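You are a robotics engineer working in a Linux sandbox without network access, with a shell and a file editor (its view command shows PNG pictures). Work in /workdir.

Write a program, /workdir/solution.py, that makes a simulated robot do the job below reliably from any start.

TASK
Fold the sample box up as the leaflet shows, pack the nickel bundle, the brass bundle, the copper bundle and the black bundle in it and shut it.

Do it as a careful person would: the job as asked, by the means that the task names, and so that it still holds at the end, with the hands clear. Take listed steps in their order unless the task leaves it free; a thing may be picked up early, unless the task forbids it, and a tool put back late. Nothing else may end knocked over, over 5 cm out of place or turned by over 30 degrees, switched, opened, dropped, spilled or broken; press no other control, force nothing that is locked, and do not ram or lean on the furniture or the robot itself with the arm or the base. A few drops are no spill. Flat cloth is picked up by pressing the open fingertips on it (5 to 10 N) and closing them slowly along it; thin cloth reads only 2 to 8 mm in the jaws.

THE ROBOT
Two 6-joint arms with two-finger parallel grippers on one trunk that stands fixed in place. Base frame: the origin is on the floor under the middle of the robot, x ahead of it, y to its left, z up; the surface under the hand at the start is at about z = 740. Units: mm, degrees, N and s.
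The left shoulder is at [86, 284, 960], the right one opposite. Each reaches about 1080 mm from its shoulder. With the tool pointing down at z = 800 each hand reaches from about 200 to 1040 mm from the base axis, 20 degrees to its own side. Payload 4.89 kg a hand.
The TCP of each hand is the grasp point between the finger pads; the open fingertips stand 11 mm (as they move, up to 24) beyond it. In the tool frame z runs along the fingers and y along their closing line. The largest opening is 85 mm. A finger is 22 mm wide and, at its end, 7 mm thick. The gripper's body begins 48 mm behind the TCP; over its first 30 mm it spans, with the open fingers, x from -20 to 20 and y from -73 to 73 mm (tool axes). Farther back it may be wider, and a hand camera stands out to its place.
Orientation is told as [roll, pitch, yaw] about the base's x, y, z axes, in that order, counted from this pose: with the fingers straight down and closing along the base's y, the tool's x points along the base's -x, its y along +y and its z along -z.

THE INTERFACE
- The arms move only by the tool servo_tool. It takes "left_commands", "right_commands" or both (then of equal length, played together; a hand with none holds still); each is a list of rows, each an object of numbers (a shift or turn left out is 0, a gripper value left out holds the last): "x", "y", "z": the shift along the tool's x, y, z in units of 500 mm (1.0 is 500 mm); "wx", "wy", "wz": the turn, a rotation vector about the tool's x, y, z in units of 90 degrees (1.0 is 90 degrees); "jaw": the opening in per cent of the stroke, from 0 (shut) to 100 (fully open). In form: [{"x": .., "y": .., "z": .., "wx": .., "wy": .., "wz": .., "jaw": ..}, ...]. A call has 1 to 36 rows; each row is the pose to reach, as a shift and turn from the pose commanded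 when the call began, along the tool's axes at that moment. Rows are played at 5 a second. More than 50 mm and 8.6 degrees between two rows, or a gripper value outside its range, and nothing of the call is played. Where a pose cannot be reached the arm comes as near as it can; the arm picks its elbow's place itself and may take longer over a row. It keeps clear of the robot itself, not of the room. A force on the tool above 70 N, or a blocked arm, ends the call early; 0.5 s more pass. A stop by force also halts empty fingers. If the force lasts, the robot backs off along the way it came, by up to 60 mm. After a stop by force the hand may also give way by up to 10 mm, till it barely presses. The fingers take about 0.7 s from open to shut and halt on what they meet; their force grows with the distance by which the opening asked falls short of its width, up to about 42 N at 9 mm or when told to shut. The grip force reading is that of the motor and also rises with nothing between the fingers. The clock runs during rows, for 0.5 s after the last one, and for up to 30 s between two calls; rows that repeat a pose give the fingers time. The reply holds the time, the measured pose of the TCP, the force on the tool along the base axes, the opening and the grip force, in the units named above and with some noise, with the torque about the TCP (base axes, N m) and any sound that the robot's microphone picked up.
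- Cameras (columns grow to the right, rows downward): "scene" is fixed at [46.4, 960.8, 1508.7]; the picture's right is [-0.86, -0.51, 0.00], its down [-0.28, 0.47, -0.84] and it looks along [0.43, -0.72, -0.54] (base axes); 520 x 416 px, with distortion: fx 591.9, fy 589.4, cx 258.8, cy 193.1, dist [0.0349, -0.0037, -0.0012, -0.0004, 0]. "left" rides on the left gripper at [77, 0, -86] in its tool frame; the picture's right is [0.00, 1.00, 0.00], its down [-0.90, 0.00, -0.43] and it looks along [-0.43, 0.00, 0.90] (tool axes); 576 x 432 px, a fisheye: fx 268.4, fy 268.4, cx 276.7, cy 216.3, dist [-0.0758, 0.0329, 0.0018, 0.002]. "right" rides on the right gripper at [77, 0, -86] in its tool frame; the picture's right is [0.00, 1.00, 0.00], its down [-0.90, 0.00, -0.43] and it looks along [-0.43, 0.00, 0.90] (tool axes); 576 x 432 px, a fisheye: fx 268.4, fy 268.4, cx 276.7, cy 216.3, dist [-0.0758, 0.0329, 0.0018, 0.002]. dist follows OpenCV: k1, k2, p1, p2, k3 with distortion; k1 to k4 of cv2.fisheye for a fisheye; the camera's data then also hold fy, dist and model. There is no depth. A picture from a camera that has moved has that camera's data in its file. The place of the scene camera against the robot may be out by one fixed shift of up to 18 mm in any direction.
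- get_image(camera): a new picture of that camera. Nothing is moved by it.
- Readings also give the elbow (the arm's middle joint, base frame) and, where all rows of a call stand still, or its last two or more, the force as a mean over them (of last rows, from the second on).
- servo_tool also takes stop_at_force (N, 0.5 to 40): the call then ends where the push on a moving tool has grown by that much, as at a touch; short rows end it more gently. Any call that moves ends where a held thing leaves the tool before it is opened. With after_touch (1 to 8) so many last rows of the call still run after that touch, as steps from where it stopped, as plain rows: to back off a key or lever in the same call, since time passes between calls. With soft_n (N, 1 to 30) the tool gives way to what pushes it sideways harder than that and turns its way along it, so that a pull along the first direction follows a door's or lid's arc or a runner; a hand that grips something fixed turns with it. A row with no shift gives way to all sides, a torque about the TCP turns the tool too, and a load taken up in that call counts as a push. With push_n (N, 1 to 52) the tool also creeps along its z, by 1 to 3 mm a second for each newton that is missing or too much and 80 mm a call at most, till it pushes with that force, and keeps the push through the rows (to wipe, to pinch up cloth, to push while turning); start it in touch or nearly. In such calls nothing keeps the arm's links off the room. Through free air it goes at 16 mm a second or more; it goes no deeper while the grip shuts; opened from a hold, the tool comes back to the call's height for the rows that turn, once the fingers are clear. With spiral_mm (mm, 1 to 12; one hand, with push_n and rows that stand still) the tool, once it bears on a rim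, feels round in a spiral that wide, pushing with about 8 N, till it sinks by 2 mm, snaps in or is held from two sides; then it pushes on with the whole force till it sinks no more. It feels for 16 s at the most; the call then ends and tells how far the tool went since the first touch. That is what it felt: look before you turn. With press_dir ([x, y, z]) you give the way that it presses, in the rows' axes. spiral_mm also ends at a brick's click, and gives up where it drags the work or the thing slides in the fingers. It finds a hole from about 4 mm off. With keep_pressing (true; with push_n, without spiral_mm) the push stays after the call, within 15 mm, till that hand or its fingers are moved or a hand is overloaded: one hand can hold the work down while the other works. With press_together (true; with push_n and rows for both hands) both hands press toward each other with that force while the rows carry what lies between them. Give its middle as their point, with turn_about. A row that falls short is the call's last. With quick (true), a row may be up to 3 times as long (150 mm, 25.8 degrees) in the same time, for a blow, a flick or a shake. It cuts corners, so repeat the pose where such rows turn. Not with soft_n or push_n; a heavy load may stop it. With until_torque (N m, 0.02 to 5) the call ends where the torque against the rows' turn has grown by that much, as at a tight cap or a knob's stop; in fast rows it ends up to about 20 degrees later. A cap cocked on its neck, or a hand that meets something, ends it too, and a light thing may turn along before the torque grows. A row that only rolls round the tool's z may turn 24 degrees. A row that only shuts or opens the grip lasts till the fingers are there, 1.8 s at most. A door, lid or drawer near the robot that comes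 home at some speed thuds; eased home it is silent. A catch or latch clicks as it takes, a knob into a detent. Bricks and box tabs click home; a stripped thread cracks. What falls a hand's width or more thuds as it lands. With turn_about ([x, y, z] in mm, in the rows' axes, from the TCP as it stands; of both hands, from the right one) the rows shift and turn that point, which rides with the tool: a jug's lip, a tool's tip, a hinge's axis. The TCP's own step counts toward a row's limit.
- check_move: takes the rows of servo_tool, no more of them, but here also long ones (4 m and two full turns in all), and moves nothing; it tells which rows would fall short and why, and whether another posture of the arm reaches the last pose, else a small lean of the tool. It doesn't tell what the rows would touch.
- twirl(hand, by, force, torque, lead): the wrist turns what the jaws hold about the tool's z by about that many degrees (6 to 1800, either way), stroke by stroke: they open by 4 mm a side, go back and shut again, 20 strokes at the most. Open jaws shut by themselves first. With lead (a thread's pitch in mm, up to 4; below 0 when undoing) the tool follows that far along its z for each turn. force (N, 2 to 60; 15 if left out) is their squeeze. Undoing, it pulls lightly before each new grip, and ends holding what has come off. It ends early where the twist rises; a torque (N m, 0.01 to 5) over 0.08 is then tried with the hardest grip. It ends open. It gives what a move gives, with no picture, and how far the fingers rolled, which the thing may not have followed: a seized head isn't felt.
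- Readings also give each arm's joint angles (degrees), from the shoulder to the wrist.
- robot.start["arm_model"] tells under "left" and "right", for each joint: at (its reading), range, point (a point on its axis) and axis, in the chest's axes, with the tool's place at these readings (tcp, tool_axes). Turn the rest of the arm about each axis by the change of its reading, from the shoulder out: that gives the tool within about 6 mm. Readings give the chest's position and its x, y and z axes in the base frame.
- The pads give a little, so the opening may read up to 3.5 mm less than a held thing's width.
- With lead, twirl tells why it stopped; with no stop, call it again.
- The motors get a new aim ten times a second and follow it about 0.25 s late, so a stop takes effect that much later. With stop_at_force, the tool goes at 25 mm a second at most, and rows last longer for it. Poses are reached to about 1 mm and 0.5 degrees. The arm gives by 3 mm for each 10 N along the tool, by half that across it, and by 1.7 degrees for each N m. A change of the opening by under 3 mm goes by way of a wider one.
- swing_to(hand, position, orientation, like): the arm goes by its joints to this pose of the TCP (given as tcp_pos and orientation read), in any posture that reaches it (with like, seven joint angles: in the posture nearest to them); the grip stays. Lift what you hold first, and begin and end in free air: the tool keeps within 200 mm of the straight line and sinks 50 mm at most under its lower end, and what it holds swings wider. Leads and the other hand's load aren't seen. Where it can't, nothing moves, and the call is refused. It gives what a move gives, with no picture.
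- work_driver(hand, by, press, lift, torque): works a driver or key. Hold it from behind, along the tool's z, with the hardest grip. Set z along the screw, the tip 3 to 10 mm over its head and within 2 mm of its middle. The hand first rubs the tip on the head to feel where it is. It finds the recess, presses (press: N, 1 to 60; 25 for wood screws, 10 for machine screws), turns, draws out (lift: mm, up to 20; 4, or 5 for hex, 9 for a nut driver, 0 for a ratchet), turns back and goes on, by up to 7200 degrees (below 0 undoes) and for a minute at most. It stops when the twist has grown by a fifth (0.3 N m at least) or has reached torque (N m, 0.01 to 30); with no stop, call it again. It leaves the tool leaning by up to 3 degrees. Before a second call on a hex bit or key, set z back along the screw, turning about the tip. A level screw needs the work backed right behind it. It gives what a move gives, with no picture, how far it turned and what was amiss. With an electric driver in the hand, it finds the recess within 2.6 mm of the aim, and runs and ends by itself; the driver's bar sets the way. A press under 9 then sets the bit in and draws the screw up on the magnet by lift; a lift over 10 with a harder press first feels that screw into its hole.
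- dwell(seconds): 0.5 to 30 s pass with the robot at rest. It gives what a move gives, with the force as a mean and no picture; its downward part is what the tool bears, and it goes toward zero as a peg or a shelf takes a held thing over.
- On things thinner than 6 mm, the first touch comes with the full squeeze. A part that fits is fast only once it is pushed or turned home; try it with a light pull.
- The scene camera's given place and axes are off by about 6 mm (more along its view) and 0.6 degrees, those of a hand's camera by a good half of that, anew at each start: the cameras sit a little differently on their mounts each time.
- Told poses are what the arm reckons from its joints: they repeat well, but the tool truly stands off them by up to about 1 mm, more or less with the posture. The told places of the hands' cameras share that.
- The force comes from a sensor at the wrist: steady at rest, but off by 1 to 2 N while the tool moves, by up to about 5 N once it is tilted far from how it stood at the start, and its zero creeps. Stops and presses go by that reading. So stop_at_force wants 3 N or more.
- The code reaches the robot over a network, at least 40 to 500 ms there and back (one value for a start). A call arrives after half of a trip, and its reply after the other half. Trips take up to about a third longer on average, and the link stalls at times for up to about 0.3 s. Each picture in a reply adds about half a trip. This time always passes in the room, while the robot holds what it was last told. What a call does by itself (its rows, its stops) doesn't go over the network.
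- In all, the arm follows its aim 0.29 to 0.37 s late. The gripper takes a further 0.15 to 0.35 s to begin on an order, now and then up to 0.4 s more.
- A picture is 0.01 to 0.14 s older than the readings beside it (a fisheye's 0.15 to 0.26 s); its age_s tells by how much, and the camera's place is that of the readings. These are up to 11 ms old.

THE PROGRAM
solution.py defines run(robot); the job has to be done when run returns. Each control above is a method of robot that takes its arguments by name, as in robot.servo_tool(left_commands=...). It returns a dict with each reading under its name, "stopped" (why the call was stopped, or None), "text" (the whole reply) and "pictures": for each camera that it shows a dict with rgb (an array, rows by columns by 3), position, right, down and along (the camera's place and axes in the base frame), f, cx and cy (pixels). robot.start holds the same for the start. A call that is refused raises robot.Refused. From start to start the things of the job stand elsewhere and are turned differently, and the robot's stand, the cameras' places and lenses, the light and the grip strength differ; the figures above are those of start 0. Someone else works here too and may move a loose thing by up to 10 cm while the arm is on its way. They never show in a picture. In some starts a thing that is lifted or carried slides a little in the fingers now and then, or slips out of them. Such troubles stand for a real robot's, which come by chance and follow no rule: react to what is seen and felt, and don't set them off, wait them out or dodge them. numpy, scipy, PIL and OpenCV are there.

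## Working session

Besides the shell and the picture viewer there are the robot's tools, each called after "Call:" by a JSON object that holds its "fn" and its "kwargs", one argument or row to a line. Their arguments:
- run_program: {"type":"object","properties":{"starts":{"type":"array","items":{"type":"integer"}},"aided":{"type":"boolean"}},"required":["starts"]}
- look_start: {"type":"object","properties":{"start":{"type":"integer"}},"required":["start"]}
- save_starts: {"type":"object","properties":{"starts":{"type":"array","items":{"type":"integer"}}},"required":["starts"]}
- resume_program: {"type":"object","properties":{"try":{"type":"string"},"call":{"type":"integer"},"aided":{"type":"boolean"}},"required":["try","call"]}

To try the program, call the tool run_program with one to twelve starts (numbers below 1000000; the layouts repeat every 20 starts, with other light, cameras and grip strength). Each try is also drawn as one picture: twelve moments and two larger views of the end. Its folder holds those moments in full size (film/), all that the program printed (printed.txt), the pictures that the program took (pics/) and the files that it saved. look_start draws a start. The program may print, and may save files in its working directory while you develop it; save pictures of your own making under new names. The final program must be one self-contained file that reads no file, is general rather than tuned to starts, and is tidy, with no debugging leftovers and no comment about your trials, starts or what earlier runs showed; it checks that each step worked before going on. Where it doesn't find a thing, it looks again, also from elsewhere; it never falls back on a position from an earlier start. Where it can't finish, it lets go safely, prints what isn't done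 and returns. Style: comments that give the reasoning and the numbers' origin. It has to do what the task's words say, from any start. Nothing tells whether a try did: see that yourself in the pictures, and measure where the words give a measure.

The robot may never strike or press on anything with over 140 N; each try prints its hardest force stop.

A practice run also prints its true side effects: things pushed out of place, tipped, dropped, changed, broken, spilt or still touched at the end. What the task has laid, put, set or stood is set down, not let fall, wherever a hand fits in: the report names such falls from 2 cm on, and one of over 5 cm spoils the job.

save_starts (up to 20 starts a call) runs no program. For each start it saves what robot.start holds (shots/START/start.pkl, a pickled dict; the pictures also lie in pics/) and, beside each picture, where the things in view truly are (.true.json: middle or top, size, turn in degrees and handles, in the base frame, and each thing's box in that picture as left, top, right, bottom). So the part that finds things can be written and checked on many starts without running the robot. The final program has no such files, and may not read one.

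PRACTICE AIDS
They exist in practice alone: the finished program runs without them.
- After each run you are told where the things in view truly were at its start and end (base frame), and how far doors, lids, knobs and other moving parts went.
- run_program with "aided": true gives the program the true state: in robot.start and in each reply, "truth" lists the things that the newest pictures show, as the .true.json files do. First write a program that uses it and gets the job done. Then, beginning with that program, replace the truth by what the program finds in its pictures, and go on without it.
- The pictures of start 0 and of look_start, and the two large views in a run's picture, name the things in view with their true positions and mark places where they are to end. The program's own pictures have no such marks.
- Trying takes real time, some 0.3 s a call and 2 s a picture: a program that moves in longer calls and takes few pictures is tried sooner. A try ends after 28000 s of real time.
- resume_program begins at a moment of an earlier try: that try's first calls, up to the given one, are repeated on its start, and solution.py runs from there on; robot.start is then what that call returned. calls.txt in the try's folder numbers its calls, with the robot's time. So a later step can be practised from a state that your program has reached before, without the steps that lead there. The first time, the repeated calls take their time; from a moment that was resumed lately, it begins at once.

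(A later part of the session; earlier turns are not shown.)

```bash
cd /workdir && cat src/a_model.py src/c_rig.py src/x_reach.py
```

```text
"""Fold the sample box, pack the four bundles in it and shut it.

Lengths are in mm, angles in degrees, forces in N. Most places are given in the box's own frame:
its origin is on the table under the middle of the base, Y runs toward the lid, X across toward the
robot, Z up. The "front" hand is the one at the front wall's end, the "rear" hand the one at the lid's.
"""
import contextlib
import copy
import re

import cv2
import numpy as np
from scipy.optimize import least_squares, linear_sum_assignment
from scipy.spatial.transform import Rotation

UP = np.array([0.0, 0.0, 1.0])
TABLE = 740.0                       # height of the work surface
SIDE = {"left": 1, "right": -1}     # the sign of y on each arm's side


class Hitch(Exception):
    """Something is not as this try at a step expects: look again and begin the step anew."""


def unit(v):
    v = np.asarray(v, float)
    return v / np.linalg.norm(v, axis=-1, keepdims=True)


def spoke(angle):
    return np.array([np.cos(np.radians(angle)), np.sin(np.radians(angle))])


def turn(axis, angle):
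    return cv2.Rodrigues(unit(axis) * np.radians(angle))[0]


def wrap(angle):
    return (angle + 180) % 360 - 180


# ---------------------------------------------------------------------------------------------------
# The box: fourteen stiff panels joined by creases, measured on pictures of the flat blank
# ---------------------------------------------------------------------------------------------------
CARD = 3.0  # thickness; the creases turn about lines half-way up


def both_halves(half):
    return half + [(-x, y) for x, y in half[::-1]]


# name: (the panel that it hangs on, a point of the crease, the way out from the crease, outline)
PANELS = {
    "base": (None, (0, 0), (0, 1), both_halves([(76.5, -69), (76.5, 69)])),
    "front wall": ("base", (0, -69), (0, -1), both_halves([(77.5, -69), (77.5, -112)])),
    "wall top": ("front wall", (0, -112), (0, -1), both_halves([(73, -112), (73, -119)])),
    "inner wall": ("wall top", (0, -119), (0, -1),
                   both_halves([(73.5, -119), (71, -160), (58, -160), (58, -163), (26, -163), (26, -160)])),
    "back wall": ("base", (0, 69), (0, 1), both_halves([(77, 69), (77, 112)])),
    "lid": ("back wall", (0, 112), (0, 1), both_halves([(72, 112), (72, 240)])),
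    "flap": ("lid", (0, 240), (0, 1), both_halves([(67.5, 240), (55.5, 276)])),
}
FLANKS = {"near": 1, "far": -1}
for flank, sign in FLANKS.items():
    for part, parent, (hinge_x, hinge_y), (out_x, out_y), outline in (
            ("side", "base", (76.5, 0), (1, 0), [(76.5, -66), (120, -66), (120, 66), (76.5, 66)]),
            ("front ear", flank + " side", (0, -66), (0, -1),
             [(79.5, -66), (79.5, -121), (107.5, -121), (118, -100), (118, -66)]),
            ("back ear", flank + " side", (0, 66), (0, 1),
             [(79.5, 66), (79.5, 117), (108, 117), (118, 97), (118, 66)]),
            ("wing", "lid", (72, 0), (1, 0), [(72, 120), (93.5, 129.5), (107.5, 160), (107.5, 222), (72, 234)])):
        PANELS[f"{flank} {part}"] = (parent, (sign * hinge_x, hinge_y), (sign * out_x, out_y),
                                     [(sign * x, y) for x, y in outline])


class Box:
    """Where the box lies (x, y and the heading of its Y) and how far each crease is bent."""

    def __init__(self, place):
        self.place = np.array(place, float)
        self.handed = -1 if spoke(self.place[2])[1] > 0 else 1  # mirrors X so that it points at the robot
        self.bend = dict.fromkeys(PANELS, 0.0)

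    def changed(self, place=None, bend=()):
        other = copy.copy(self)
        other.place = np.array(self.place if place is None else place, float)
        other.bend = {**self.bend, **dict(bend)}
        return other

    def axes(self):
        c, s = spoke(self.place[2])
        return np.array([[self.handed * s, -self.handed * c, 0], [c, s, 0], UP])

    def vector(self, v):
        return np.asarray(v, float) @ self.axes()

    def point(self, p):
        return self.vector(p) + [self.place[0], self.place[1], TABLE]

    def local(self, p):
        return (np.asarray(p, float) - self.point((0, 0, 0))) @ self.axes().T

    def holds(self, spots):
        """Whether these (x, y) lie within the tray."""
        return np.all(abs((spots - self.place[:2]) @ self.axes()[:2, :2].T) < (68, 57), axis=-1)

    def moves(self):
        """For each panel, the rotation and the shift that take it from the flat blank to where it is."""
        moves = {None: (np.eye(3), np.zeros(3))}
        for name, (parent, hinge, out, _) in PANELS.items():
            own, hinge = turn((out[1], -out[0], 0), self.bend[name]), np.array([*hinge, CARD / 2])
            rotation, shift = moves[parent]
            moves[name] = rotation @ own, rotation @ (hinge - own @ hinge) + shift
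        return [moves[name] for name in PANELS]

    def faces(self):
        """The corners of both faces of each panel, in the base frame."""
        return [self.point(np.c_[outline, np.full(len(outline), z)] @ rotation.T + shift)
                for (*_, outline), (rotation, shift) in zip(PANELS.values(), self.moves()) for z in (0, CARD)]


# ---------------------------------------------------------------------------------------------------
# Moving. A pose is (TCP, tool axes as columns, opening in mm or None to leave the fingers as they are).
# ---------------------------------------------------------------------------------------------------
STROKE = 85.0
REACH = 850.0                   # of a wrist from its arm's axis, with the fingertips up to 250 mm over the table
STIFFNESS = 2.8                 # N for each mm by which an arm is held off its aim
LEVEL = np.diag([-1.0, 1.0, -1.0])  # the tool's axes at orientation [0, 0, 0]


def tool(fingers, camera):
    """Tool axes from the way the fingers point and the side that the camera is on."""
    z = unit(fingers)
    x = unit(np.asarray(camera, float) - z * (z @ np.asarray(camera, float)))
    return np.column_stack([x, np.cross(z, x), z])


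def tip_pose(tip, axes, opening=0.0):
    """The pose that puts the middle between the fingertips here.

    The fingers swing on 57.5 mm links, so the tips stand 23.5 mm beyond the TCP shut and 11 mm open.
    """
    reach = SHUT - 57.2 + np.sqrt(57.5 ** 2 - (opening / 2 - 5.5) ** 2)
    return np.asarray(tip, float) - axes[:, 2] * reach, axes, opening


def camera_pose(eye, camera, tilt):
    """The pose that puts the camera here, on that side of the hand, with the fingers tilted toward it."""
    axes = tool(-UP + np.tan(np.radians(tilt)) * unit(camera), camera)
    return np.asarray(eye, float) - axes @ LENS, axes, 0.0


def shifted(pose, by):
    return (pose[0] + by, *pose[1:])


def line(start, end, step):
    """Rows from one pose to the next, `step` mm and at most 8 degrees apart."""
    twist = Rotation.from_matrix(start[1].T @ end[1]).as_rotvec()
    count = int(max(np.linalg.norm(end[0] - start[0]) / step, np.degrees(np.linalg.norm(twist)) / 8)) + 1
    return [(start[0] + (end[0] - start[0]) * t, start[1] @ Rotation.from_rotvec(twist * t).as_matrix(), end[2])
            for t in np.arange(1, count + 1) / count]


def from_shoulder(hand, point):
    """A point as (ahead, inward) from the upright axis that the arm stands on, at x = 60, y = +-420."""
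    return np.stack([point[..., 0] - 60, 420 - SIDE[hand] * point[..., 1]], -1)


def within_reach(hand, pose):
    """Draw a pose toward the arm's axis till the wrist, 242 mm behind the TCP, is no farther out than it can go."""
    out = from_shoulder(hand, pose[0] - 242 * pose[1][:, 2])
    ahead, inward = unit(out) * max(0, np.linalg.norm(out) - REACH)
    return shifted(pose, [-ahead, SIDE[hand] * inward, 0])


def last_joint(hand, pose):
    """How far the last joint is turned at a pose. The wrist lies 134 mm inward of the arm's plane."""
    position, axes = pose[:2]
    ahead, inward = from_shoulder(hand, position - 242 * axes[:, 2])
    pan = np.degrees(np.arctan2(inward, ahead) - np.arcsin(134 / max(np.hypot(ahead, inward), 200)))
    zero = np.cross([*spoke(90 - SIDE[hand] * pan), 0], axes[:, 2])  # where the tool's x points at a reading of 0
    return np.degrees(np.arctan2(zero @ axes[:, 1], zero @ axes[:, 0]))


def within_roll(hand, pose):
    """Roll the tool just enough to keep the last joint 15 degrees short of its ends, at +-175."""
    angle = last_joint(hand, pose)
    return pose[0], pose[1] @ turn(UP, angle - np.clip(angle, -160, 160)), pose[2]


def tilt_and_heading(hand, pose):
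    """Split the tool's axes into a tilt and a heading that the last joint reaches without wrapping round."""
    fingers = pose[1][:, 2]
    tilt = np.cross(-UP, fingers) / np.sinc(np.arccos(min(1.0, -fingers[2])) / np.pi)
    level = Rotation.from_rotvec(-tilt).as_matrix() @ pose[1] @ LEVEL
    joint = last_joint(hand, pose)
    return tilt, joint + wrap(np.degrees(np.arctan2(level[1, 0], level[0, 0])) - joint)


class Rig:
    """The robot, driven by poses in the base frame."""

    def __init__(self, robot):
        self.robot, self.reading, self.clicks = robot, robot.start, 0
        self.aim = {hand: self.pose(hand) for hand in SIDE}
        self.corrections = {hand: np.zeros(6) for hand in SIDE}

    def call(self, control, **arguments):
        try:
            self.reading = getattr(self.robot, control)(**arguments)
        except self.robot.Refused as refusal:
            raise Hitch(f"a move was refused ({refusal})") from refusal
        self.clicks += sum(text.count("click") for text in self.reading["text"].split("\n") if text.startswith("heard"))

    def pose(self, hand):
        axes = Rotation.from_euler("xyz", self.reading[hand + "_orientation"], degrees=True).as_matrix() @ LEVEL
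        return np.array(self.reading[hand + "_tcp_pos"], float), axes, None

    def tip(self, hand):
        position, axes, _ = self.pose(hand)
        return position - tip_pose((0, 0, 0), axes, self.opening(hand))[0]

    def force(self, hand):
        return np.array(self.reading[hand + "_contact_force"], float)

    def opening(self, hand):
        return float(np.clip(self.reading[hand + "_opening"], 0, STROKE))

    def row(self, hand, pose):
        position, axes, _ = self.aim[hand]
        shift = axes.T @ (pose[0] - position) / 500
        twist = Rotation.from_matrix(axes.T @ pose[1]).as_rotvec() / (np.pi / 2)
        row = dict(zip(("x", "y", "z", "wx", "wy", "wz"), map(float, (*shift, *twist))))
        if pose[2] is not None:
            row["jaw"] = float(np.clip(pose[2] / STROKE * 100, 0, 100))
        return row

    def play(self, paths, carrying=False, **options):
        """Play rows for one hand or both. Returns True if they ended at a touch that was asked for."""
        while True:
            count = max(map(len, paths.values()))
            if count == 0:
                return False
            paths = {hand: path + path[-1:] * (count - len(path)) for hand, path in paths.items()}
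            self.call("servo_tool", **options, **{hand + "_commands": [self.row(hand, pose) for pose in path[:36]]
                                                  for hand, path in paths.items()})
            why = self.reading["stopped"]
            for hand, path in paths.items():
                self.aim[hand] = self.pose(hand) if why else (*path[:36][-1][:2], None)
            if "out of reach" in self.reading["text"]:
                for hand in paths:
                    if np.linalg.norm(self.pose(hand)[0] - self.aim[hand][0]) > 8:
                        raise Hitch(f"the {hand} hand cannot reach where it has to go")
            if not why:
                paths = {hand: path[36:] for hand, path in paths.items()}
            elif "left the tool" in why and not carrying:
                # Open fingers that stop pressing on card are taken for a lost load: go on from that row.
                row = min(int(re.search(r"row (\d+)", why).group(1)), count) - 1
                paths = {hand: self.resumed(hand, path[row:]) for hand, path in paths.items()}
            elif "as much as was asked" in why:
                return True
            else:
                raise Hitch(why)

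    def resumed(self, hand, path):
        """The rest of a path after a stop. Fingers within 3 mm of their aim are left, or they would open wide first."""
        there = path[0][2] and abs(path[0][2] - self.opening(hand)) < 3
        return [(*pose[:2], None) if there and pose[2] == path[0][2] else pose
                for pose in line(self.aim[hand], path[0], 10) + path[1:]]

    def move(self, hand, *poses, step=25, **options):
        rows, last = [], self.aim[hand]
        for pose in poses:
            rows += line(last, pose, step)
            last = pose
        return self.play({hand: rows}, **options)

    def grip(self, hand, opening):
        self.play({hand: [(*self.aim[hand][:2], opening)]})

    def wait(self, seconds):
        self.call("dwell", seconds=seconds)

    def route(self, hand, goal, height, detour):
        """Rows through free air: up till the tips are `height` over the table, across, and down to the goal.

        The way across bulges by `detour` toward the arm's own side, to pass the other hand.
        """
        def raised(pose):
            return within_reach(hand, shifted(pose, UP * max(0.0, TABLE + height - (pose[0] + SHUT * pose[1][:, 2])[2])))

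        start, end = raised(self.aim[hand]), raised(goal)
        (tilt, heading), (end_tilt, end_heading) = tilt_and_heading(hand, start), tilt_and_heading(hand, end)
        degrees = np.hypot(end_heading - heading, np.degrees(np.linalg.norm(end_tilt - tilt)))
        count = int(max((np.linalg.norm(end[0] - start[0]) + 2 * detour) / 44, degrees / 7.8)) + 1
        stops = [start] + [
            (start[0] + (end[0] - start[0]) * t + [0, SIDE[hand] * detour * np.sin(np.pi * t), 0],
             Rotation.from_rotvec(tilt + (end_tilt - tilt) * t).as_matrix()
             @ turn(UP, heading + (end_heading - heading) * t) @ LEVEL, goal[2])
            for t in np.arange(1, count + 1) / count] + [goal]
        rows, last = [], self.aim[hand]
        for pose in stops:
            if not rows or pose is not goal or np.any(goal[0] != end[0]):
                rows += line(last, pose, 48)
            last = pose
        return rows

    def travel(self, goals, height=110, detour=0, **options):
        """Take hands through free air to their goals."""
        self.play({hand: self.route(hand, goal, height, detour) for hand, goal in goals.items()}, **options)
        for hand in goals:
            # A touch or a press leaves the arm's own aim slightly off ours; in free air the reading tells it.
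            if np.linalg.norm(self.pose(hand)[0] - self.aim[hand][0]) > 1.3:
                self.aim[hand] = self.pose(hand)

    def look(self, hand):
        picture = self.robot.get_image(camera=hand)["pictures"][hand]
        return View(picture, hand, {h: self.pose(h) for h in SIDE}, self.opening(hand), self.corrections[hand])


def extra(job):
    rig=job.rig
    if abs(job.box.place[0]-410)>40 or job.rear!='right': return
    h='right'; rig.travel({h:tip_pose((450,-200,950),LEVEL)},200)
    for name,ax,z in(('vert',LEVEL,745),('lean40',tool((0,.84,-1),(-1,0,0)),760),('lean55',tool((0,1.43,-1),(-1,0,0)),800),('lean35c',tool((0,.7,-1),(0,-1,0)),800)):
        for y in(-50,-120,-190,-260,-330):
            xs=list(range(400,179,-20))
            rig.call('check_move',right_commands=[rig.row(h,tip_pose((x,y,z),ax)) for x in xs]); t=rig.reading['text']
            m=re.search(r'row (\d+): ([^;]*)',t); log('reach',name,y,(xs[int(m.group(1))-1],m.group(2)) if m else 'ok')
```

```bash
cd /workdir && cat src/b_vision.py src/z_dev.py; cat mk P S M
```

```text
# ---------------------------------------------------------------------------------------------------
# Seeing
# ---------------------------------------------------------------------------------------------------
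LENS = np.array([77.0, 0.0, -86.0])  # a hand camera's place in the tool frame
SHUT = 23.5                          # how far the shut fingertips stand beyond the TCP


def gripper_covers(p, opening):
    """Whether points (tool frame) lie within the gripper's outline, with 5 mm to spare.

    From the fingertips back it widens by 0.65 mm a side for each mm, up to the body's 73 mm.
    """
    behind = SHUT + 5 - p[..., 2]
    return (behind > 0) & (abs(p[..., 1]) < np.minimum(opening / 2 + 12 + 0.65 * behind, 80))


# Corners of a hull round a whole hand, from the fingertips by the body and the camera to the wrist (tool frame).
HAND_HULL = np.array([(x, y * sign, z) for xs, y, z in (((-14, 14), 12, 27), ((-22, 22), 75, -45), ((-40, 105), 40, -85),
                                                        ((-55, 55), 55, -290)) for x in xs for sign in (-1, 1)])


class View:
    """One picture of a hand camera, with the camera's place put right by its calibration."""

    def __init__(self, picture, hand, poses, opening, correction):
        self.picture, self.hand, self.tool, self.opening = picture, hand, poses[hand][1], opening
        self.other_hand = next(at + HAND_HULL @ axes.T for name, (at, axes, _) in poses.items() if name != hand)
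        self.mount(correction)

    def mount(self, correction):
        """The correction is a shift (mm) and a turn (degrees) in the camera's own axes."""
        told = np.array([self.picture[k] for k in ("right", "down", "along")], float)
        self.eye = np.asarray(self.picture["position"], float) + correction[:3] @ told
        self.axes = Rotation.from_rotvec(np.radians(correction[3:])).as_matrix() @ told

    def flatten(self, grid, height=0.0):
        """The picture laid on a level plane, and where it shows the scene, not a hand or the lens's rim."""
        rays = grid.points(height) - self.eye
        x, y, z = np.moveaxis(rays @ self.axes.T, -1, 0)
        r = np.hypot(x, y) + 1e-9
        angle = np.arctan2(r, z)
        scale = angle * (1 + sum(k * angle ** (2 * i + 2) for i, k in enumerate(self.picture["dist"]))) / r
        u = (self.picture["cx"] + self.picture["f"] * x * scale).astype(np.float32)
        v = (self.picture["cy"] + self.picture["fy"] * y * scale).astype(np.float32)
        rgb = np.asarray(self.picture["rgb"], np.float32)
        seen = (angle < 1.04) & (u > 1) & (u < rgb.shape[1] - 2) & (v > 1) & (v < rgb.shape[0] - 2)
        own = rays @ self.tool
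        for face in (20, -11):  # the planes of the gripper's face toward the camera and of the fingers' far one
            steps = (face - LENS[0]) / np.minimum(own[..., :1], -1e-6)
            seen &= ~gripper_covers(LENS + own * steps, self.opening)
        seen &= grid.draw([cv2.convexHull(np.float32(self.cast(self.other_hand, height)))[:, 0]]) == 0
        return cv2.remap(rgb, u, v, cv2.INTER_LINEAR), seen

    def cast(self, points, height=0.0):
        """Where the lines of sight through these points meet a level plane."""
        rays = points - self.eye
        return (self.eye + rays * (TABLE + height - self.eye[2]) / np.minimum(rays[..., 2:], -1))[..., :2]


class Grid:
    """A square raster on the table, centred on a point."""

    def __init__(self, middle, half, cell):
        self.cell, self.size = cell, 2 * int(half / cell) + 1
        self.corner = np.asarray(middle[:2], float) - cell * (self.size // 2)

    def points(self, height):
        x, y = np.meshgrid(*(start + self.cell * np.arange(self.size) for start in self.corner))
        return np.stack([x, y, np.full(x.shape, TABLE + height)], -1)

    def read(self, image, xy):
        at = ((xy - self.corner) / self.cell).astype(np.float32).reshape(len(xy), -1, 2)
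        values = cv2.remap(np.asarray(image, np.float32), at[..., 0], at[..., 1], cv2.INTER_LINEAR)
        return values.reshape(xy.shape[:-1] + image.shape[2:])

    def draw(self, polygons):
        mask = np.zeros((self.size, self.size), np.uint8)
        for polygon in polygons:
            cv2.fillPoly(mask, [np.round((polygon - self.corner) / self.cell * 8).astype(np.int32)], 1, shift=3)
        return mask.astype(np.float32)


def warmth(rgb):
    """log(red / blue): about 0.5 higher on the tan card than on the grey table, in light and in shade."""
    return np.log((rgb[..., 0] + 6) / (rgb[..., 2] + 6))


def silhouette(view, box, grid):
    return grid.draw(map(view.cast, box.faces()))


def search_box(view, box, within, headings):
    """The coarse place of the box: where its silhouette is most warm inside and cool just outside."""
    cell, half = 4.0, 340
    scene, small = Grid(box.place, half + within, cell), Grid(box.place, half, cell)
    rgb, seen = view.flatten(scene)
    warm = warmth(rgb)
    # Clipping keeps things that are far warmer than card (brass, a yellow cloth) from counting for more.
    cool = np.percentile(warm[seen], 25)
    warm = np.where(seen, np.clip(warm - cool, 0.1, 0.45), 0.27).astype(np.float32) - 0.27
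    best = (-np.inf, None)
    for heading in headings:
        mask = silhouette(view, box.changed([*box.place[:2], heading]), small)
        rim = mask - cv2.GaussianBlur(mask, (0, 0), 12 / cell)
        scores = cv2.matchTemplate(warm, rim, cv2.TM_CCORR) / abs(rim).sum()
        _, score, _, at = cv2.minMaxLoc(scores)
        if score > best[0]:
            best = score, [*(box.place[:2] + cell * (np.array(at) - len(scores) // 2)), heading]
    return best[1]


def rim_samples():
    """Points 5 mm apart on the flat blank's rims, as (panel's number, point, way along the rim, way out)."""
    for number, (*_, outline) in enumerate(PANELS.values()):
        corners = np.c_[outline, np.full(len(outline), CARD / 2)]
        for a, b in zip(corners, np.roll(corners, -1, 0)):
            along, out = unit(b - a), np.cross(unit(b - a), UP)
            for distance in np.arange(4, np.linalg.norm(b - a) - 3.9, 5):
                yield number, a + along * distance, along, out * np.sign(out @ (a - corners.mean(0)))


class Edges:
    """The card's outline in one view, found by looking across the model's silhouette."""

    SAMPLES = [np.array(column) for column in zip(*rim_samples())]

    def __init__(self, view, box, span):
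        self.view, self.samples = view, self.SAMPLES
        grid = Grid(box.point((0, 55, 0)), 300, 1.0)
        rgb, seen = view.flatten(grid)
        # Of the two edges of a 3 mm rim, the one that bounds the card depends on where the eye is.
        points, along, outward, normal = self.placed(box)
        face = -np.sign(np.sum((view.eye - points) * normal, 1) * np.sum((view.eye - points) * outward, 1))
        self.samples = [self.samples[0], self.samples[1] + np.outer(face, UP) * CARD / 2, *self.samples[2:]]
        points = self.placed(box)[0]
        spot = view.cast(points)
        normal = unit(view.cast(points + along) - spot) @ [[0, 1], [-1, 0]]
        normal *= np.sign(np.sum(normal * (view.cast(points + outward) - spot), 1))[:, None]
        steps = np.arange(-span - 4, span + 4.1, 0.5)
        line = spot[:, None] + normal[:, None] * steps[:, None]
        mask = grid.read(silhouette(view, box, grid), line)
        usable = ((mask[:, steps > 2.4].max(1) < 0.5) & (mask[:, (steps < -2) & (steps > -6)].min(1) > 0.5)
                  & (grid.read(seen, line).min(1) > 0.9))
        # Red minus blue mixes linearly in a blurred edge, so its steepest fall is the edge's place.
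        profile = grid.read(rgb, line)
        fall = -np.gradient(cv2.GaussianBlur(profile[..., 0] - profile[..., 2], (9, 1), 1.5), axis=1)
        peak, rows = fall[:, 8:-8].argmax(1) + 8, np.arange(len(points))
        before, at, after = (fall[rows, peak + k] for k in (-1, 0, 1))
        offset = steps[peak] + 0.5 * np.clip((after - before) / (2 * (2 * at - before - after) + 1e-9), -1, 1)
        found = usable & (warmth(profile[rows, peak - 7]) - warmth(profile[rows, peak + 7]) > 0.2)
        hits = np.c_[spot + normal * offset[:, None], np.full(len(spot), TABLE)]
        self.expected = usable.sum()
        self.samples = [column[found] for column in self.samples]
        self.rays = unit(hits[found] - view.eye) @ view.axes.T  # camera frame, so a calibration can move them

    def placed(self, box):
        """The samples on this box, in the base frame: points, ways along and out, and their panels' normals."""
        numbers, *vectors = self.samples
        rotation, shift = (np.array(part)[numbers] for part in zip(*box.moves()))
        points, along, out = (np.einsum("nij,nj->ni", rotation, v) for v in vectors)
        return box.point(points + shift), box.vector(along), box.vector(out), box.vector(rotation[:, :, 2])

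    def misses(self, box):
        """By how many mm each line of sight passes its edge of the model."""
        points, along, *_ = self.placed(box)
        return np.sum((points - self.view.eye) * unit(np.cross(along, self.rays @ self.view.axes)), 1)


def fit_box(views, box, correction=None):
    """Refine the box's place on its edges; given their camera's `correction`, refine that in place too.

    Flat panels are exactly flat, bent ones only known to some degrees, so their bends give way in the fit.
    Returns the box and the share of the expected edge points that lie within 1.5 mm of the model.
    """
    bent = [name for name in PANELS if box.bend[name]]
    start = np.r_[box.place, [box.bend[name] for name in bent]]

    def model(values):
        for view in views if correction is not None else ():
            view.mount(values[-6:])
        return box.changed(values[:3], zip(bent, values[3:]))

    def misses(values):
        trial = model(values)
        return np.concatenate([e.misses(trial) for e in edges])

    def costs(values):
        # Far misses are other edges and count for little. Weak pulls keep the box near how it was, and the
        # camera near its told mount (4 mm, 0.4 degrees).
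        pulls = (values - np.r_[start, np.zeros(6)]) * ([0.05] * 3 + [0.5] * len(bent) + [0.15] * 3 + [1.5] * 3)
        miss = misses(values)
        return np.r_[np.sign(miss) * tolerance * np.sqrt(np.log1p((miss / tolerance) ** 2)), pulls]

    values = np.r_[start, np.zeros(6) if correction is None else correction]
    for span, tolerance in ((12, 2.0), (6, 1.0), (3, 0.6)):
        edges = [Edges(view, model(values), span) for view in views]
        values = least_squares(costs, values, max_nfev=15).x
    share = np.sum(abs(misses(values)) < 1.5) / max(40, sum(e.expected for e in edges))
    if correction is not None:
        correction[:] = values[-6:]
    return box.changed(values[:3]), share


def measure_bend(view, box, name, angles):
    """The bend of one crease at which the model's silhouette covers most card and least table."""
    grid = Grid(box.point((0, 55, 0)), 330, 1.5)
    rgb, seen = view.flatten(grid)
    warm = warmth(rgb)
    round_about = cv2.dilate(silhouette(view, box, grid), np.ones((41, 41))) > silhouette(view, box, grid)
    vote = np.clip((warm - np.percentile(warm[seen & round_about], 35) - 0.25) / 0.12, -1, 1) * seen
    scores = np.array([np.sum(vote * silhouette(view, box.changed(bend={name: a}), grid)) for a in angles])
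    # Where the panel hides in front of other card, a run of angles scores alike: take its middle.
    return float(np.median(np.asarray(angles)[scores >= scores.max() - 8]))


BUNDLES = ("nickel", "brass", "copper", "black")
BUNDLE = np.array([86.0, 17.0, 18.0])  # length, width, height; a white band 34 mm long goes round the middle


def gap_to_bundle(spots, place):
    """How far these points of the table lie outside a bundle; negative inside it."""
    beyond = abs((spots - place[:2]) @ np.column_stack([spoke(place[2]), spoke(place[2] + 90)])) - BUNDLE[:2] / 2
    return np.linalg.norm(np.maximum(beyond, 0), axis=-1) + np.minimum(beyond.max(-1), 0)


def bundle_zones(grid, tone, poses):
    """Mean tones of 5 x 3 zones laid on each (x, y, heading): the band, the ends and the table round them."""
    spread = np.array([(a, b) for a in (-1, -0.4, 0.4, 1) for b in (-1, 0, 1)])
    zones = np.array([[a, b] + spread * [length, 6.5 if b == 0 else 4]
                      for a, length in ((-51, 4), (-33, 8), (0, 15), (33, 8), (51, 4)) for b in (-17, 0, 17)])
    along, across = spoke(poses[:, 2]).T[:, None, None], spoke(poses[:, 2] + 90).T[:, None, None]
    points = poses[:, None, None, :2] + along * zones[..., :1] + across * zones[..., 1:]
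    return grid.read(tone, points).mean(2).reshape(-1, 5, 3, 3)


def bundle_contrast(zones):
    """Is greatest at the pose where the zones' borders lie on the bundle's."""
    white, ends = zones.min(-1), zones[:, 1:4:2, 1]
    band = 2 * white[:, 2, 1] - white[:, 2, ::2].mean(1) - white[:, 1:4:2, 1].mean(1)
    flanks = abs(zones[:, 1:4:2, ::2] - ends[:, :, None]).max(-1).reshape(-1, 4)
    return 0.4 * band + np.sort(flanks, axis=1)[:, :3].mean(1) + 0.3 * abs(zones[:, ::4, 1] - ends).max(-1).mean(1)


def bundle_likeness(zones):
    """How much one pose's zones look like each of the four bundles, from 0 to 1.

    The limits lie a little under the least that pictures of the bundles show: a band is 0.4 or more lighter
    (in log units) than the table and 0.3 than what is beside it, and 0.7 lighter than any end but nickel's.
    """
    around = np.vstack([zones[:, 0], zones[:, 2], zones[::4, 1]])
    unlike = np.sort(abs(around - around[:, None]).max(-1), axis=1)
    commonest = unlike[:, :6].sum(1).argmin()
    tones = zones - around[commonest]  # against the table
    band, beside, ends = tones[2, 1].min(), tones[2, ::2].min(1), tones[1:4:2, 1]
    over_ends = np.clip((band - ends.min(1).max() - 0.4) / 0.4, 0, 1)
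    # A light strip, such as the leaflet's border, passes for nickel unless one asks that it ends. The other
    # metals are so striking that one side of their band may lie against something white.
    apart = band - np.array([max(*beside, *tones[::4, 1].min(1))] + 3 * [min(beside.max(), beside.min() + 0.35)])
    evidence = np.clip([(band - 0.15) / 0.25, (1.1 - abs(ends[0] - ends[1]).max()) / 0.6], 0, 1).prod()
    evidence *= np.clip((apart - 0.15) / 0.25, 0, 1) * [1, over_ends, over_ends, over_ends]
    # Plain table has to lie round it: in 10 of the 12 zones for nickel, which can be as grey as that, else in 7.
    evidence *= np.clip([(0.3 - unlike[commonest, :count].mean()) / 0.17 for count in (10, 7, 7, 7)], 0, 1)
    # The metals by their ends' tone: red over green, green over blue, lightness.
    red, green, blue = ends.mean(0)
    looks = np.array([red - green, green - blue, np.clip(green, -0.35, 0.15)])
    misfit = (looks - [[0.03, 0.08, 0.15], [0.2, 0.85, 0.1], [0.52, 0.45, 0], [0, 0, -0.35]]) * [2.5, 1.3, 2]
    return evidence * np.exp(-np.sum(misfit ** 2, axis=1))


def bundle_tones(view, grid, floor):
    """Log tones on the plane at half a bundle's height, where its picture is centred on it from wherever it is seen."""
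    rgb, seen = view.flatten(grid, floor + BUNDLE[2] / 2)
    return np.log(cv2.GaussianBlur(rgb, (0, 0), 1) + 12), cv2.erode(np.uint8(seen), np.ones((15, 15))) > 0


def fit_bundle(grid, tone, spot):
    """The (x, y, heading) that a bundle with its band near this spot would have, and its zones."""
    nearby = np.stack(np.meshgrid(np.arange(-8, 9, 2), np.arange(-8, 9, 2), np.arange(0, 180, 5)), -1).reshape(-1, 3)
    poses = nearby + [*spot, 0]
    pose = poses[bundle_contrast(bundle_zones(grid, tone, poses)).argmax()]
    # A glint on a metal end can outshine the band, so the true middle may lie further along.
    poses = pose + np.outer(np.arange(-36, 37, 3), [*spoke(pose[2]), 0])
    poses = nearby + poses[bundle_contrast(bundle_zones(grid, tone, poses)).argmax()] * [1, 1, 0]
    zones = bundle_zones(grid, tone, poses)
    contrast = bundle_contrast(zones)
    best = contrast.argmax()
    poses[:, 2] = poses[best, 2] + wrap(2 * (poses[:, 2] - poses[best, 2])) / 2
    return np.average(poses, axis=0, weights=np.maximum(contrast - contrast[best] + 0.06, 0)), zones[best]


def white_bands(view, middle, radius):
    """A bundle fitted to each light patch of a band's size near a point."""
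    grid = Grid(middle, radius + 70, 1.5)
    tone, seen = bundle_tones(view, grid, 0)
    points, white = grid.points(0)[..., :2], tone.min(-1)
    blobs = cv2.GaussianBlur(white, (0, 0), 5) - cv2.GaussianBlur(white, (0, 0), 14)
    peaks = seen & (blobs > 0.04) & (blobs == cv2.dilate(blobs, np.ones((13, 13))))
    return [fit_bundle(grid, tone, spot) for spot in points[peaks & (np.linalg.norm(points - middle[:2], axis=-1) < radius)]]


def find_bundles(views, middle, radius):
    """The bundles on the table near a point, as {name: (x, y, heading)}. The view from most nearly above counts most."""
    found = [(place, bundle_likeness(zones) * unit(view.eye - [*place[:2], TABLE])[2])
             for view in views for place, zones in white_bands(view, middle, radius)]
    places, gains = [], []
    for place, gain in sorted(found, key=lambda f: -f[1].max()):
        if all(np.linalg.norm(place[:2] - other[:2]) > 14 for other in places):
            places.append(place)
            gains.append(gain)
    gains = np.reshape(gains, (-1, len(BUNDLES)))
    return {BUNDLES[b]: places[p] for p, b in zip(*linear_sum_assignment(-gains)) if gains[p, b] > 0.3}


def bundles_in_tray(view, box):
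    """The (x, y, heading) of the bundles in the tray.

    In light and in the walls' shade, a band is less warm than the card, and over twice as light in blue as what is
    beside it. Bands may touch, so a bundle is fitted to every cool spot, and the clearest fits that lie apart are kept.
    """
    grid = Grid(box.place, 160, 1.5)
    tone, seen = bundle_tones(view, grid, CARD)
    points, cool = grid.points(0)[..., :2], cv2.GaussianBlur(tone[..., 2] - tone[..., 0], (0, 0), 3)
    inside, fits, places = box.holds(points), [], []
    left = seen & inside & (cool > np.median(cool[inside]) + 0.17)
    while left.any():
        spot = points[left][cool[left].argmax()]
        fits.append(fit_bundle(grid, tone, spot))
        left &= np.linalg.norm(points - spot, axis=-1) > 12
    for place, zones in sorted(fits, key=lambda fit: -bundle_contrast(fit[1][None])[0]):
        if (box.holds(place[:2]) and zones[2, 1, 2] - np.percentile(zones[:, ::2, 2], 30) > 0.72
                and all(gap_to_bundle(place[:2], other) > 3 for other in places)):
            places.append(place)
    return places
# ======================= dev overlay =======================
import pickle, time, traceback, sys
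np.set_printoptions(precision=1,suppress=True,linewidth=200)
_LOG=open("log.txt","w"); _T0=time.time()
def log(*a): _LOG.write(" ".join(map(str,a))+"\n"); _LOG.flush()
class Spy:
    def __init__(s,robot): s.r=robot; s.start=robot.start; s.Refused=robot.Refused; s.n=0; s.T={}; s.last={}; s.job=None; s.new={}; s.take(robot.start); s.t=0; s.meta={}
    def take(s,r):
        s.new={t['name']:t for t in r.get('truth',[]) or []}; s.T.update(s.new)
    def bends(s,T=None):
        o={}; T=s.T if T is None else T
        if not s.job or not s.job.box: return o
        for n in PANELS:
            k=n.replace('wing','lid wing').replace('flap','lid flap').replace('near','right' if s.job.box.handed>0 else 'left').replace('far','left' if s.job.box.handed>0 else 'right')
            if 'sample box '+k in T: o[n]=T['sample box '+k]['now']
        return o
    def place(s):
        b=s.T.get('sample box')
        if b is None: return None
        return np.array([*b['centre'][:2],b['yaw']+90.])
    def err(s):
        p=s.place(); b=s.job.box
        if p is None or b is None: return ''
        d=b.vector(np.eye(3))@np.r_[b.place[:2]-p[:2],0]; return 'err(%.1f,%.1f,%.1f)'%(d[0],d[1],wrap(b.place[2]-p[2]))
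    def state(s):
        cur={''.join(w[0] for w in k.split()).upper() if ' ' in k else k:round(v) for k,v in s.bends(s.new).items()}
        if 'FW' in cur and 0: pass
        cur={}
        for k,v in s.bends(s.new).items(): cur[SH[k]]=round(v)
        b=s.new.get('sample box')
        if b: cur['box']='%d,%d,y%.0f'%(*b['centre'][:2],b['yaw'])+(',t%.0f'%b['tilt'] if b['tilt']>1 else '')
        for n in BUNDLES:
            t=s.new.get(n+' bundle')
            if t and (n not in s.last or np.linalg.norm(np.subtract(t['centre'],s.last[n+'_']))>2):
                cur[n]='%d,%d,%d'%tuple(t['centre']); s.last[n+'_']=t['centre']
        o=' '.join('%s=%s'%(k,v) for k,v in cur.items() if s.last.get(k,0)!=v); s.last.update(cur); return o
    def __getattr__(s,name):
        def f(**k):
            s.n+=1
            r=getattr(s.r,name)(**k); s.take(r)
            fr=[x for x in traceback.extract_stack()[:-1] if x.name not in('call','play','move','travel','grip','wait','look','<listcomp>','<dictcomp>')][-1]
            s.t=r.get('time_s',s.t); o='#%d %.0fs %s:%d %s'%(s.n,s.t,fr.name,fr.lineno,{'servo_tool':'','get_image':'LOOK'}.get(name,name))
            b=s.job.box
            for h in SIDE:
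                if h+'_commands' in k and name=='servo_tool' and b is not None:
                    s.job.rig.reading=r; F=np.array(r[h+'_contact_force'])@b.axes().T
                    o+=' %s(%.1f,%.1f,%.1f) F(%.0f,%.0f,%.0f)'%('F' if h==s.job.front else 'R',*b.local(s.job.rig.tip(h)),*F)+(' j%.1f'%r[h+'_opening'] if r[h+'_opening']>.5 else '')
            if name=='get_image':
                s.meta[s.n]=dict(hand=k['camera'],poses={h:s.job.rig.pose(h) for h in SIDE},box=b and (b.place.copy(),b.handed,dict(b.bend)),corr=copy.deepcopy(s.job.rig.corrections),place=s.place(),bend=s.bends(),opening=s.job.rig.opening(k['camera']),where=[x.name for x in traceback.extract_stack()[-5:-2]],T={n:s.T.get(n+' bundle') for n in BUNDLES})
                pickle.dump(s.meta,open('meta.pkl','wb'))
            extra=[l for l in r.get('text','').split('\n') if l.startswith('heard') or 'short' in l]; extra=[e[:150] for e in extra]
            log(o,'|',s.state(),('STOP '+str(r['stopped'])[:110]) if r.get('stopped') else '',*extra)
            return r
        return f
SH={'near side':'NS','far side':'FS','near front ear':'NFE','far front ear':'FFE','near back ear':'NBE','far back ear':'FBE','front wall':'FRW','wall top':'WT','inner wall':'IW','back wall':'BW','lid':'LID','near wing':'NW','far wing':'FW','flap':'FLAP'}
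_fit,_mb,_fb,_cp=fit_box,measure_bend,find_bundles,choose_place
def fit_box(*a,**k):
    b,q=_fit(*a,**k); old=SPY.job.box; SPY.job.box=b; log('  fit %.2f'%q,b.place,SPY.err(),*a[2:]); SPY.job.box=old; return b,q
def measure_bend(v,b,n,an):
    r=_mb(v,b,n,an); log('  bend',n,r,'true',SPY.bends().get(n)); return r
def find_bundles(*a,**k):
    r=_fb(*a,**k); o=''
    for n,p in r.items():
        t=SPY.T.get(n+' bundle'); o+=' %s %s'%(n,p if not t else 'err'+str(np.r_[p[:2]-t['centre'][:2],wrap(2*(p[2]-t['yaw']-90))/2]))
    log('  bundles',o); return r
_bt=bundles_in_tray
def bundles_in_tray(v,b):
    r=_bt(v,b); log('  tray',*['%d,%d,%d'%(*b.local([*p[:2],TABLE])[:2],wrap(2*(p[2]-b.place[2]))/2) for p in r]); return r
def choose_place(b,*a):
    r=_cp(b,*a); log('  move',r-b.place); return r
_att=Job.attempt
def _attempt(self,step,*a):
    def f(*a):
        try: return step(*a)
        except Hitch as e: log('!! HITCH',e); raise
    return _att(self,f,*a)
Job.attempt=_attempt
_run=run
def run(robot):
    global SPY
    SPY=Spy(robot); job=SPY.job=Job(SPY); steps=job.steps(); first=0; hist={}
    if RESUME:
        hist=pickle.load(open(RESUME[0],'rb')); first=RESUME[1]; SPY.n,d,rd,bx=hist[first]
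        job.__dict__.update(d); job.rig.__dict__.update(rd)
        if bx: job.box=Box(bx[0]); job.box.handed=bx[1]; job.box.bend=bx[2]
        hist={k:v for k,v in hist.items() if k<=first}
    for i,(what,*step) in enumerate(steps):
        if i<first: continue
        b=job.box
        hist[i]=copy.deepcopy((SPY.n,{k:v for k,v in job.__dict__.items() if k not in('rig','box')},{k:v for k,v in job.rig.__dict__.items() if k not in('robot','reading')},b and (b.place,b.handed,b.bend))); pickle.dump(hist,open('state.pkl','wb'))
        log('== step %d call %d %s  [%.0fs/%.0f]'%(i,SPY.n,what,SPY.t,time.time()-_T0))
        if i>=UNTIL: break
        try: job.attempt(*step)
        except Exception as e:
            log('!! FAILED',what,repr(e),traceback.format_exc()[-600:] if not isinstance(e,Hitch) else ''); break
    else:
        log('== DONE [%.0fs/%.0f]'%(SPY.t,time.time()-_T0))
    log('== end',{SH[k]:round(v) for k,v in SPY.bends().items()},[(n[:2],job.box.local(SPY.T[n+' bundle']['centre'])) for n in BUNDLES if n+' bundle' in SPY.T and job.box])
    if 'extra' in globals(): extra(job)
#!/bin/bash
# mk [final] | mk [-r RUN/START STEP] [-u UNTIL] [extra.py]
cd /workdir/src; R=None; U=99
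if [ "$1" = final ]; then cat [a-e]_*.py > ../solution.py; exit; fi
if [ "$1" = -r ]; then d=/workdir/runs/${2%/*}_start${2#*/}; R="('$d/state.pkl',$3)"; echo $d; python -c "import pickle;print('call',pickle.load(open('$d/state.pkl','rb'))[$3][0])"; shift 3; fi
if [ "$1" = -u ]; then U=$2; shift 2; fi
(cat [a-e]_*.py; echo "RESUME=$R; UNTIL=$U"; cat z_dev.py "$@") > ../solution.py; python -m pyflakes ../solution.py 2>/dev/null; python -m py_compile ../solution.py
#!/bin/bash
# P RUN/START STEP [maxlines] : the log of one step
sed -n "/^== step $2 /,/^== step $(($2+1)) /p" runs/${1%/*}_start${1#*/}/log.txt | sed 's/stopped in row/row/; s/; the commanded.*//; s/out of reach, approached as far as the arm can/OOR/' | cut -c1-${W:-175} | head -${3:-60}
#!/bin/bash
# S RUN : hitches and ends
for d in runs/$1_start*; do echo "--- $d"; awk '/^== step/{s=$3} /^!!|^== DONE|^== end|  move/{print s": "substr($0,1,330)}' $d/log.txt; done
#!/usr/bin/env python3
import sys,glob,os
from PIL import Image
d=sorted(glob.glob('/workdir/runs/*/'))[-1]
a=sys.argv[1:]
if a and a[0].startswith('@'):
    k=a[0][1:].split('/'); d=glob.glob('/workdir/runs/%s_start%s/'%(k[0],k[1] if len(k)>1 else '*'))[0]; a=a[1:]
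fs=[f for f in sorted(glob.glob(d+'pics/*.png')) if not os.path.basename(f).startswith('000')]
if a: fs=[fs[int(i)] for i in a]
n=min(3,len(fs)); W=Image.new('RGB',(576*n,432*((len(fs)+n-1)//n)))
for i,p in enumerate(fs): W.paste(Image.open(p),((i%n)*576,(i//n)*432)); print(os.path.basename(p),end=' ')
W.save('/workdir/pics/t.png')
```

```bash
cd /workdir && sed -n 400,442p src/e_job.py; W=170 ./P 039/60 9 100
```

```text
            self.rig.move(hand, at(79, 29), step=5)
            self.rig.wait(1)
            self.rig.move(hand, at(100, 29), at(100, 110), step=20)
        view = self.inspect(hand, -80)
        if min(self.measure(view, f"{flank} side", 40) for flank in FLANKS) < 72:
            raise Hitch("the sides still lean out")

    def crease_inner_wall(self):
        """Hook the inner wall over while the front wall still lies on the table to bear the push.

        Once the front wall stands, a push on the inner wall would only bend the front wall's crease.
        """
        hand = self.pin(self.rear, 25, 0.6)

        def at(y, z):
            return self.finger((0, y - 11, z), camera=(0, -1, 0))

        self.lift_edge(hand, np.array([0, -160, 0]), np.array([0, -1, 0]), 46, 13, 45)
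        # A few mm inside the edge's arc all the way, which keeps the front wall pressed flat.
        arc = ((-138, 33), (-128, 35), (-118, 36), (-108, 35), (-98, 30), (-91, 23), (-87, 15))
        self.rig.move(hand, *(at(y, z) for y, z in arc), step=4)
        self.rig.wait(4)
        self.rig.move(hand, at(-100, 35), at(-135, 45), at(-135, 110), step=12)
        self.box.bend.update({"wall top": 8, "inner wall": 85})
        if self.measure(self.inspect(hand, -80), "inner wall") < 65:
            raise Hitch("the inner wall does not stay folded")

    def raise_front_wall(self):
        hand = self.pin(self.rear, 25, 0.6)
        self.fold(hand, "front wall", 0, 51.5, 90, 4, push=12)
        if self.measure(self.inspect(hand, -80), "front wall", 0, 70) < 35:
            raise Hitch("the front wall does not stay up")

    def latch_front_wall(self):
        """Squeeze the inner wall down over the ears, then press on the wall's top till the tabs click home."""
        rig, hand, presser = self.rig, self.pin(self.rear, 25, 0.6), self.rear

        def ready(y, z):
            return self.straddle((y, z), (y, z) + 65 * spoke(40), 38)

        # One fingertip backs the front wall, the other follows the inner wall 30 mm from its crease. Listed are
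        # how far that wall has dipped below level, where its crease then is, and the backing tip's height.
        squeeze = [self.straddle((-70.5, backing), (y, z) + 30 * spoke(-dip) + CARD / 2 * spoke(90 - dip), 38)
== step 9 call 132 roll the front wall over and latch it  [314s/615]
#133 316s latch_front_wall:1148  F(38.5,-125.1,106.3) F(-0,-0,1) j65.5 |  
#134 318s latch_front_wall:1149  F(37.9,-69.3,39.3) F(0,-1,1) j65.3 |  
#135 321s latch_front_wall:1150  F(37.9,-46.8,43.7) F(1,-5,1) j66.5 |  
#136 322s latch_front_wall:1152  F(37.8,-54.6,37.2) F(1,-3,2) j43.9 |  
#137 324s latch_front_wall:1152  F(37.8,-54.9,33.7) F(1,-3,6) j38.9 |  
#138 326s latch_front_wall:1152  F(37.7,-55.8,32.1) F(1,-2,11) j35.3 |  
#139 327s latch_front_wall:1152  F(37.9,-56.9,30.1) F(2,0,15) j31.2 |  
#140 329s latch_front_wall:1152  F(37.5,-58.6,28.4) F(0,2,16) j27.6 |  
#141 330s latch_front_wall:1152  F(37.5,-60.7,26.4) F(1,2,15) j23.3 |  
#142 332s latch_front_wall:1152  F(37.7,-63.0,22.8) F(0,4,11) j18.5 |  
#143 333s latch_front_wall:1156  F(37.5,-64.1,21.2) F(0,0,7) j16.1 |  
#144 338s latch_front_wall:1159  F(37.7,-68.7,39.5) F(0,-1,0) j65.5 |  
#145 339s latch_front_wall:1160  F(38.2,-125.0,106.1) F(0,-0,-0) j65.5 |  
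!! HITCH the tabs did not click into their slots
#146 341s withdraw:937  F(38.6,-129.4,111.4) F(0,-1,-0) j85.2 |  
#147 343s withdraw:938  F(38.3,-128.8,200.6) F(-0,-1,-0) j85.2 |  
#148 344s unpin:916  R(8.6,21.6,13.8) F(1,0,-0) |  
#149 345s unpin:918  R(8.5,20.9,113.9) F(1,0,-1) |  
#150 347s withdraw:938  R(8.5,21.7,200.4) F(0,-0,-1) |  
#151 351s overview:791  R(62.8,211.1,400.7) F(-0,0,-0) F(-75.8,-163.4,401.1) F(0,-1,0) |  
#152 351s overview:792 LOOK |  
#153 351s overview:792 LOOK |  
  fit 0.91 [461.5 -17.2  69.8] 
  bundles  black [ 639.  -119.    44.5] nickel [705.6 136.  101.7] brass [645.7 279.4  91.4] copper [728.5 -98.4 100. ]
#154 361s park:785  R(262.6,475.0,266.0) F(-0,-0,-0) F(-95.0,-500.7,267.2) F(-0,-0,1) |  
  move [0. 0. 0.]
#155 366s pin:897  R(1.0,26.7,107.0) F(1,0,-0) |  
#156 366s glance:874 LOOK |  
  fit 0.91 [457.  -19.1  71.7] 
#157 367s pin:900  R(-0.3,24.9,60.1) F(-0,0,0) |  
#158 370s pin:901  R(-0.3,25.0,10.9) F(0,-1,0) |  
#159 371s pin:904  R(-0.1,24.9,8.6) F(1,-1,5) |  
#160 373s pin:905  R(-0.3,25.0,8.1) F(9,-2,36) |  
#161 376s inspect:862  F(-84.8,-80.7,144.8) F(0,-1,1) |  
#162 376s inspect:863 LOOK |  
  fit 0.95 [462.2 -17.1  69.5] 
#163 378s latch_front_wall:1148  F(37.6,-124.6,106.0) F(-0,-1,1) j65.5 |  
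#164 380s latch_front_wall:1149  F(37.6,-68.4,38.5) F(0,-1,0) j65.5 |  
#165 382s latch_front_wall:1150  F(37.8,-46.8,43.6) F(0,-8,0) j67.2 |  
#166 384s latch_front_wall:1152  F(38.2,-53.8,36.4) F(0,-4,1) j43.9 |  
#167 385s latch_front_wall:1152  F(37.2,-54.1,33.4) F(1,-4,5) j39.1 |  
#168 387s latch_front_wall:1152  F(37.1,-55.3,32.0) F(3,-5,11) j34.3 |  
#169 389s latch_front_wall:1152  F(37.2,-57.2,29.4) F(2,-5,15) j30.0 |  
#170 390s latch_front_wall:1152  F(37.1,-58.9,27.6) F(1,-1,15) j25.9 |  
#171 392s latch_front_wall:1152  F(37.3,-61.2,24.8) F(-1,-2,13) j20.9 |  
#172 393s latch_front_wall:1152  F(36.9,-62.5,23.4) F(1,2,11) j18.5 |  
#173 395s latch_front_wall:1156  F(36.9,-65.3,20.6) F(-1,-7,7) j11.5 |  
#174 397s unpin:916  R(5.5,20.8,13.7) F(1,-0,-0) |  
#175 398s unpin:918  R(5.9,20.9,113.7) F(1,-0,-0) |  
#176 401s press_tabs_home:1182  R(-45.2,-63.5,99.9) F(1,-0,0) |  
#177 402s press_tabs_home:1183  R(-45.1,-63.4,60.6) F(1,0,1) |  
#178 404s press_tabs_home:1184  R(-45.2,-62.3,51.8) F(1,2,0) |  STOP row 6 (left hand): the force on the tool changed by as much as was asked
#179 407s press_tabs_home:1187  R(-47.4,-60.2,42.8) F(2,12,18) |  
#180 408s press_tabs_home:1190  F(36.5,-65.3,19.4) F(2,-11,14) j10.1 |  
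#181 411s press_tabs_home:1190  F(36.9,-66.8,19.4) F(1,-4,0) j9.6 |  
#182 413s press_tabs_home:1190  F(37.1,-66.7,19.6) F(0,-1,1) j12.7 |  
#183 414s press_tabs_home:1194  R(-45.5,-62.1,52.1) F(1,-0,-0) |  
#184 416s press_tabs_home:1195  F(36.1,-64.1,19.7) F(1,-2,0) j9.1 |  
#185 419s press_tabs_home:1187  R(-47.0,-59.1,42.2) F(4,11,21) |  
#186 420s press_tabs_home:1190  F(36.0,-65.2,19.2) F(-0,-9,13) j10.1 |  
#187 423s press_tabs_home:1190  F(36.0,-65.9,19.3) F(-0,-4,0) j10.1 |  
#188 425s press_tabs_home:1190  F(36.1,-65.3,19.7) F(-1,-1,2) j13.2 |  
#189 427s press_tabs_home:1194  R(-45.1,-61.5,52.0) F(1,-0,-1) |  
#190 428s press_tabs_home:1195  F(36.3,-64.1,19.5) F(-0,-1,-0) j9.1 |  
#191 431s press_tabs_home:1187  R(-47.1,-58.9,43.0) F(4,7,29) |  
#192 433s press_tabs_home:1190  F(36.1,-64.8,18.4) F(-1,-8,10) j9.6 |  
#193 436s press_tabs_home:1190  F(36.4,-66.4,18.3) F(0,-5,1) j10.3 |  
#194 439s press_tabs_home:1190  F(36.5,-67.4,18.6) F(0,-2,0) j12.7 |  
#195 441s press_tabs_home:1194  R(-45.4,-60.6,51.6) F(1,0,-0) |  
#196 442s press_tabs_home:1195  F(36.5,-64.0,19.6) F(0,-2,0) j9.1 |  
#197 443s press_tabs_home:1196  R(-45.5,-60.5,51.5) F(1,1,0) |  
#198 446s press_tabs_home:1197  R(-44.9,40.1,121.5) F(1,-1,-0) |  
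#199 450s latch_front_wall:1159  F(36.7,-67.9,40.3) F(0,-0,0) j65.3 |  
#200 452s latch_front_wall:1160  F(36.4,-123.6,106.8) F(1,-0,-0) j65.3 |  
!! HITCH the tabs did not click into their slots
#201 454s withdraw:938  R(-45.1,40.1,199.9) F(1,0,-0) |  
#202 456s withdraw:937  F(36.6,-128.4,111.8) F(1,-0,0) j85.2 |  
#203 457s withdraw:938  F(36.7,-128.5,199.7) F(1,-1,-0) j85.2 |  
#204 464s overview:791  R(61.0,208.6,400.3) F(0,1,-1) F(-77.6,-166.4,400.6) F(0,-1,0) |  
#205 464s overview:792 LOOK |  
#206 464s overview:792 LOOK |  
  fit 0.86 [472.1  -1.3  67.8] 
  bundles  black [ 638.9 -119.2   44.7] brass [645.1 280.3  89.6] nickel [705.6 135.7 101.7] copper [725.1 -97.  100. ]
#207 472s park:785  R(282.4,447.3,266.4) F(0,0,-0) F(-110.8,-514.5,266.3) F(1,-0,0) |  
  move [0. 0. 0.]
#208 477s pin:897  R(0.3,24.4,110.3) F(1,-0,-0) |  
#209 477s glance:874 LOOK |  
  fit 0.89 [468.1  -5.1  69.3] 
#210 479s pin:900  R(0.0,25.2,60.0) F(1,-0,0) |  
#211 481s pin:901  R(-0.5,25.4,11.3) F(1,-0,0) |  
#212 482s pin:904  R(-0.5,25.3,8.7) F(1,-1,4) |  
#213 484s pin:905  R(-0.6,25.5,8.0) F(8,-0,34) |  
#214 487s inspect:862  F(-84.9,-80.8,145.0) F(1,-1,2) |  
#215 487s inspect:863 LOOK |  
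  fit 0.94 [473.1   0.9  67.4] 
#216 490s latch_front_wall:1148  F(37.9,-124.5,105.6) F(0,-1,1) j65.3 |  
#217 492s latch_front_wall:1149  F(37.7,-67.8,38.0) F(1,-1,0) j65.3 |  
#218 494s latch_front_wall:1150  F(37.8,-48.4,43.2) F(-0,-13,-0) j67.9 |  
#219 496s latch_front_wall:1152  F(38.4,-54.0,36.0) F(2,-5,-1) j43.7 |  
```

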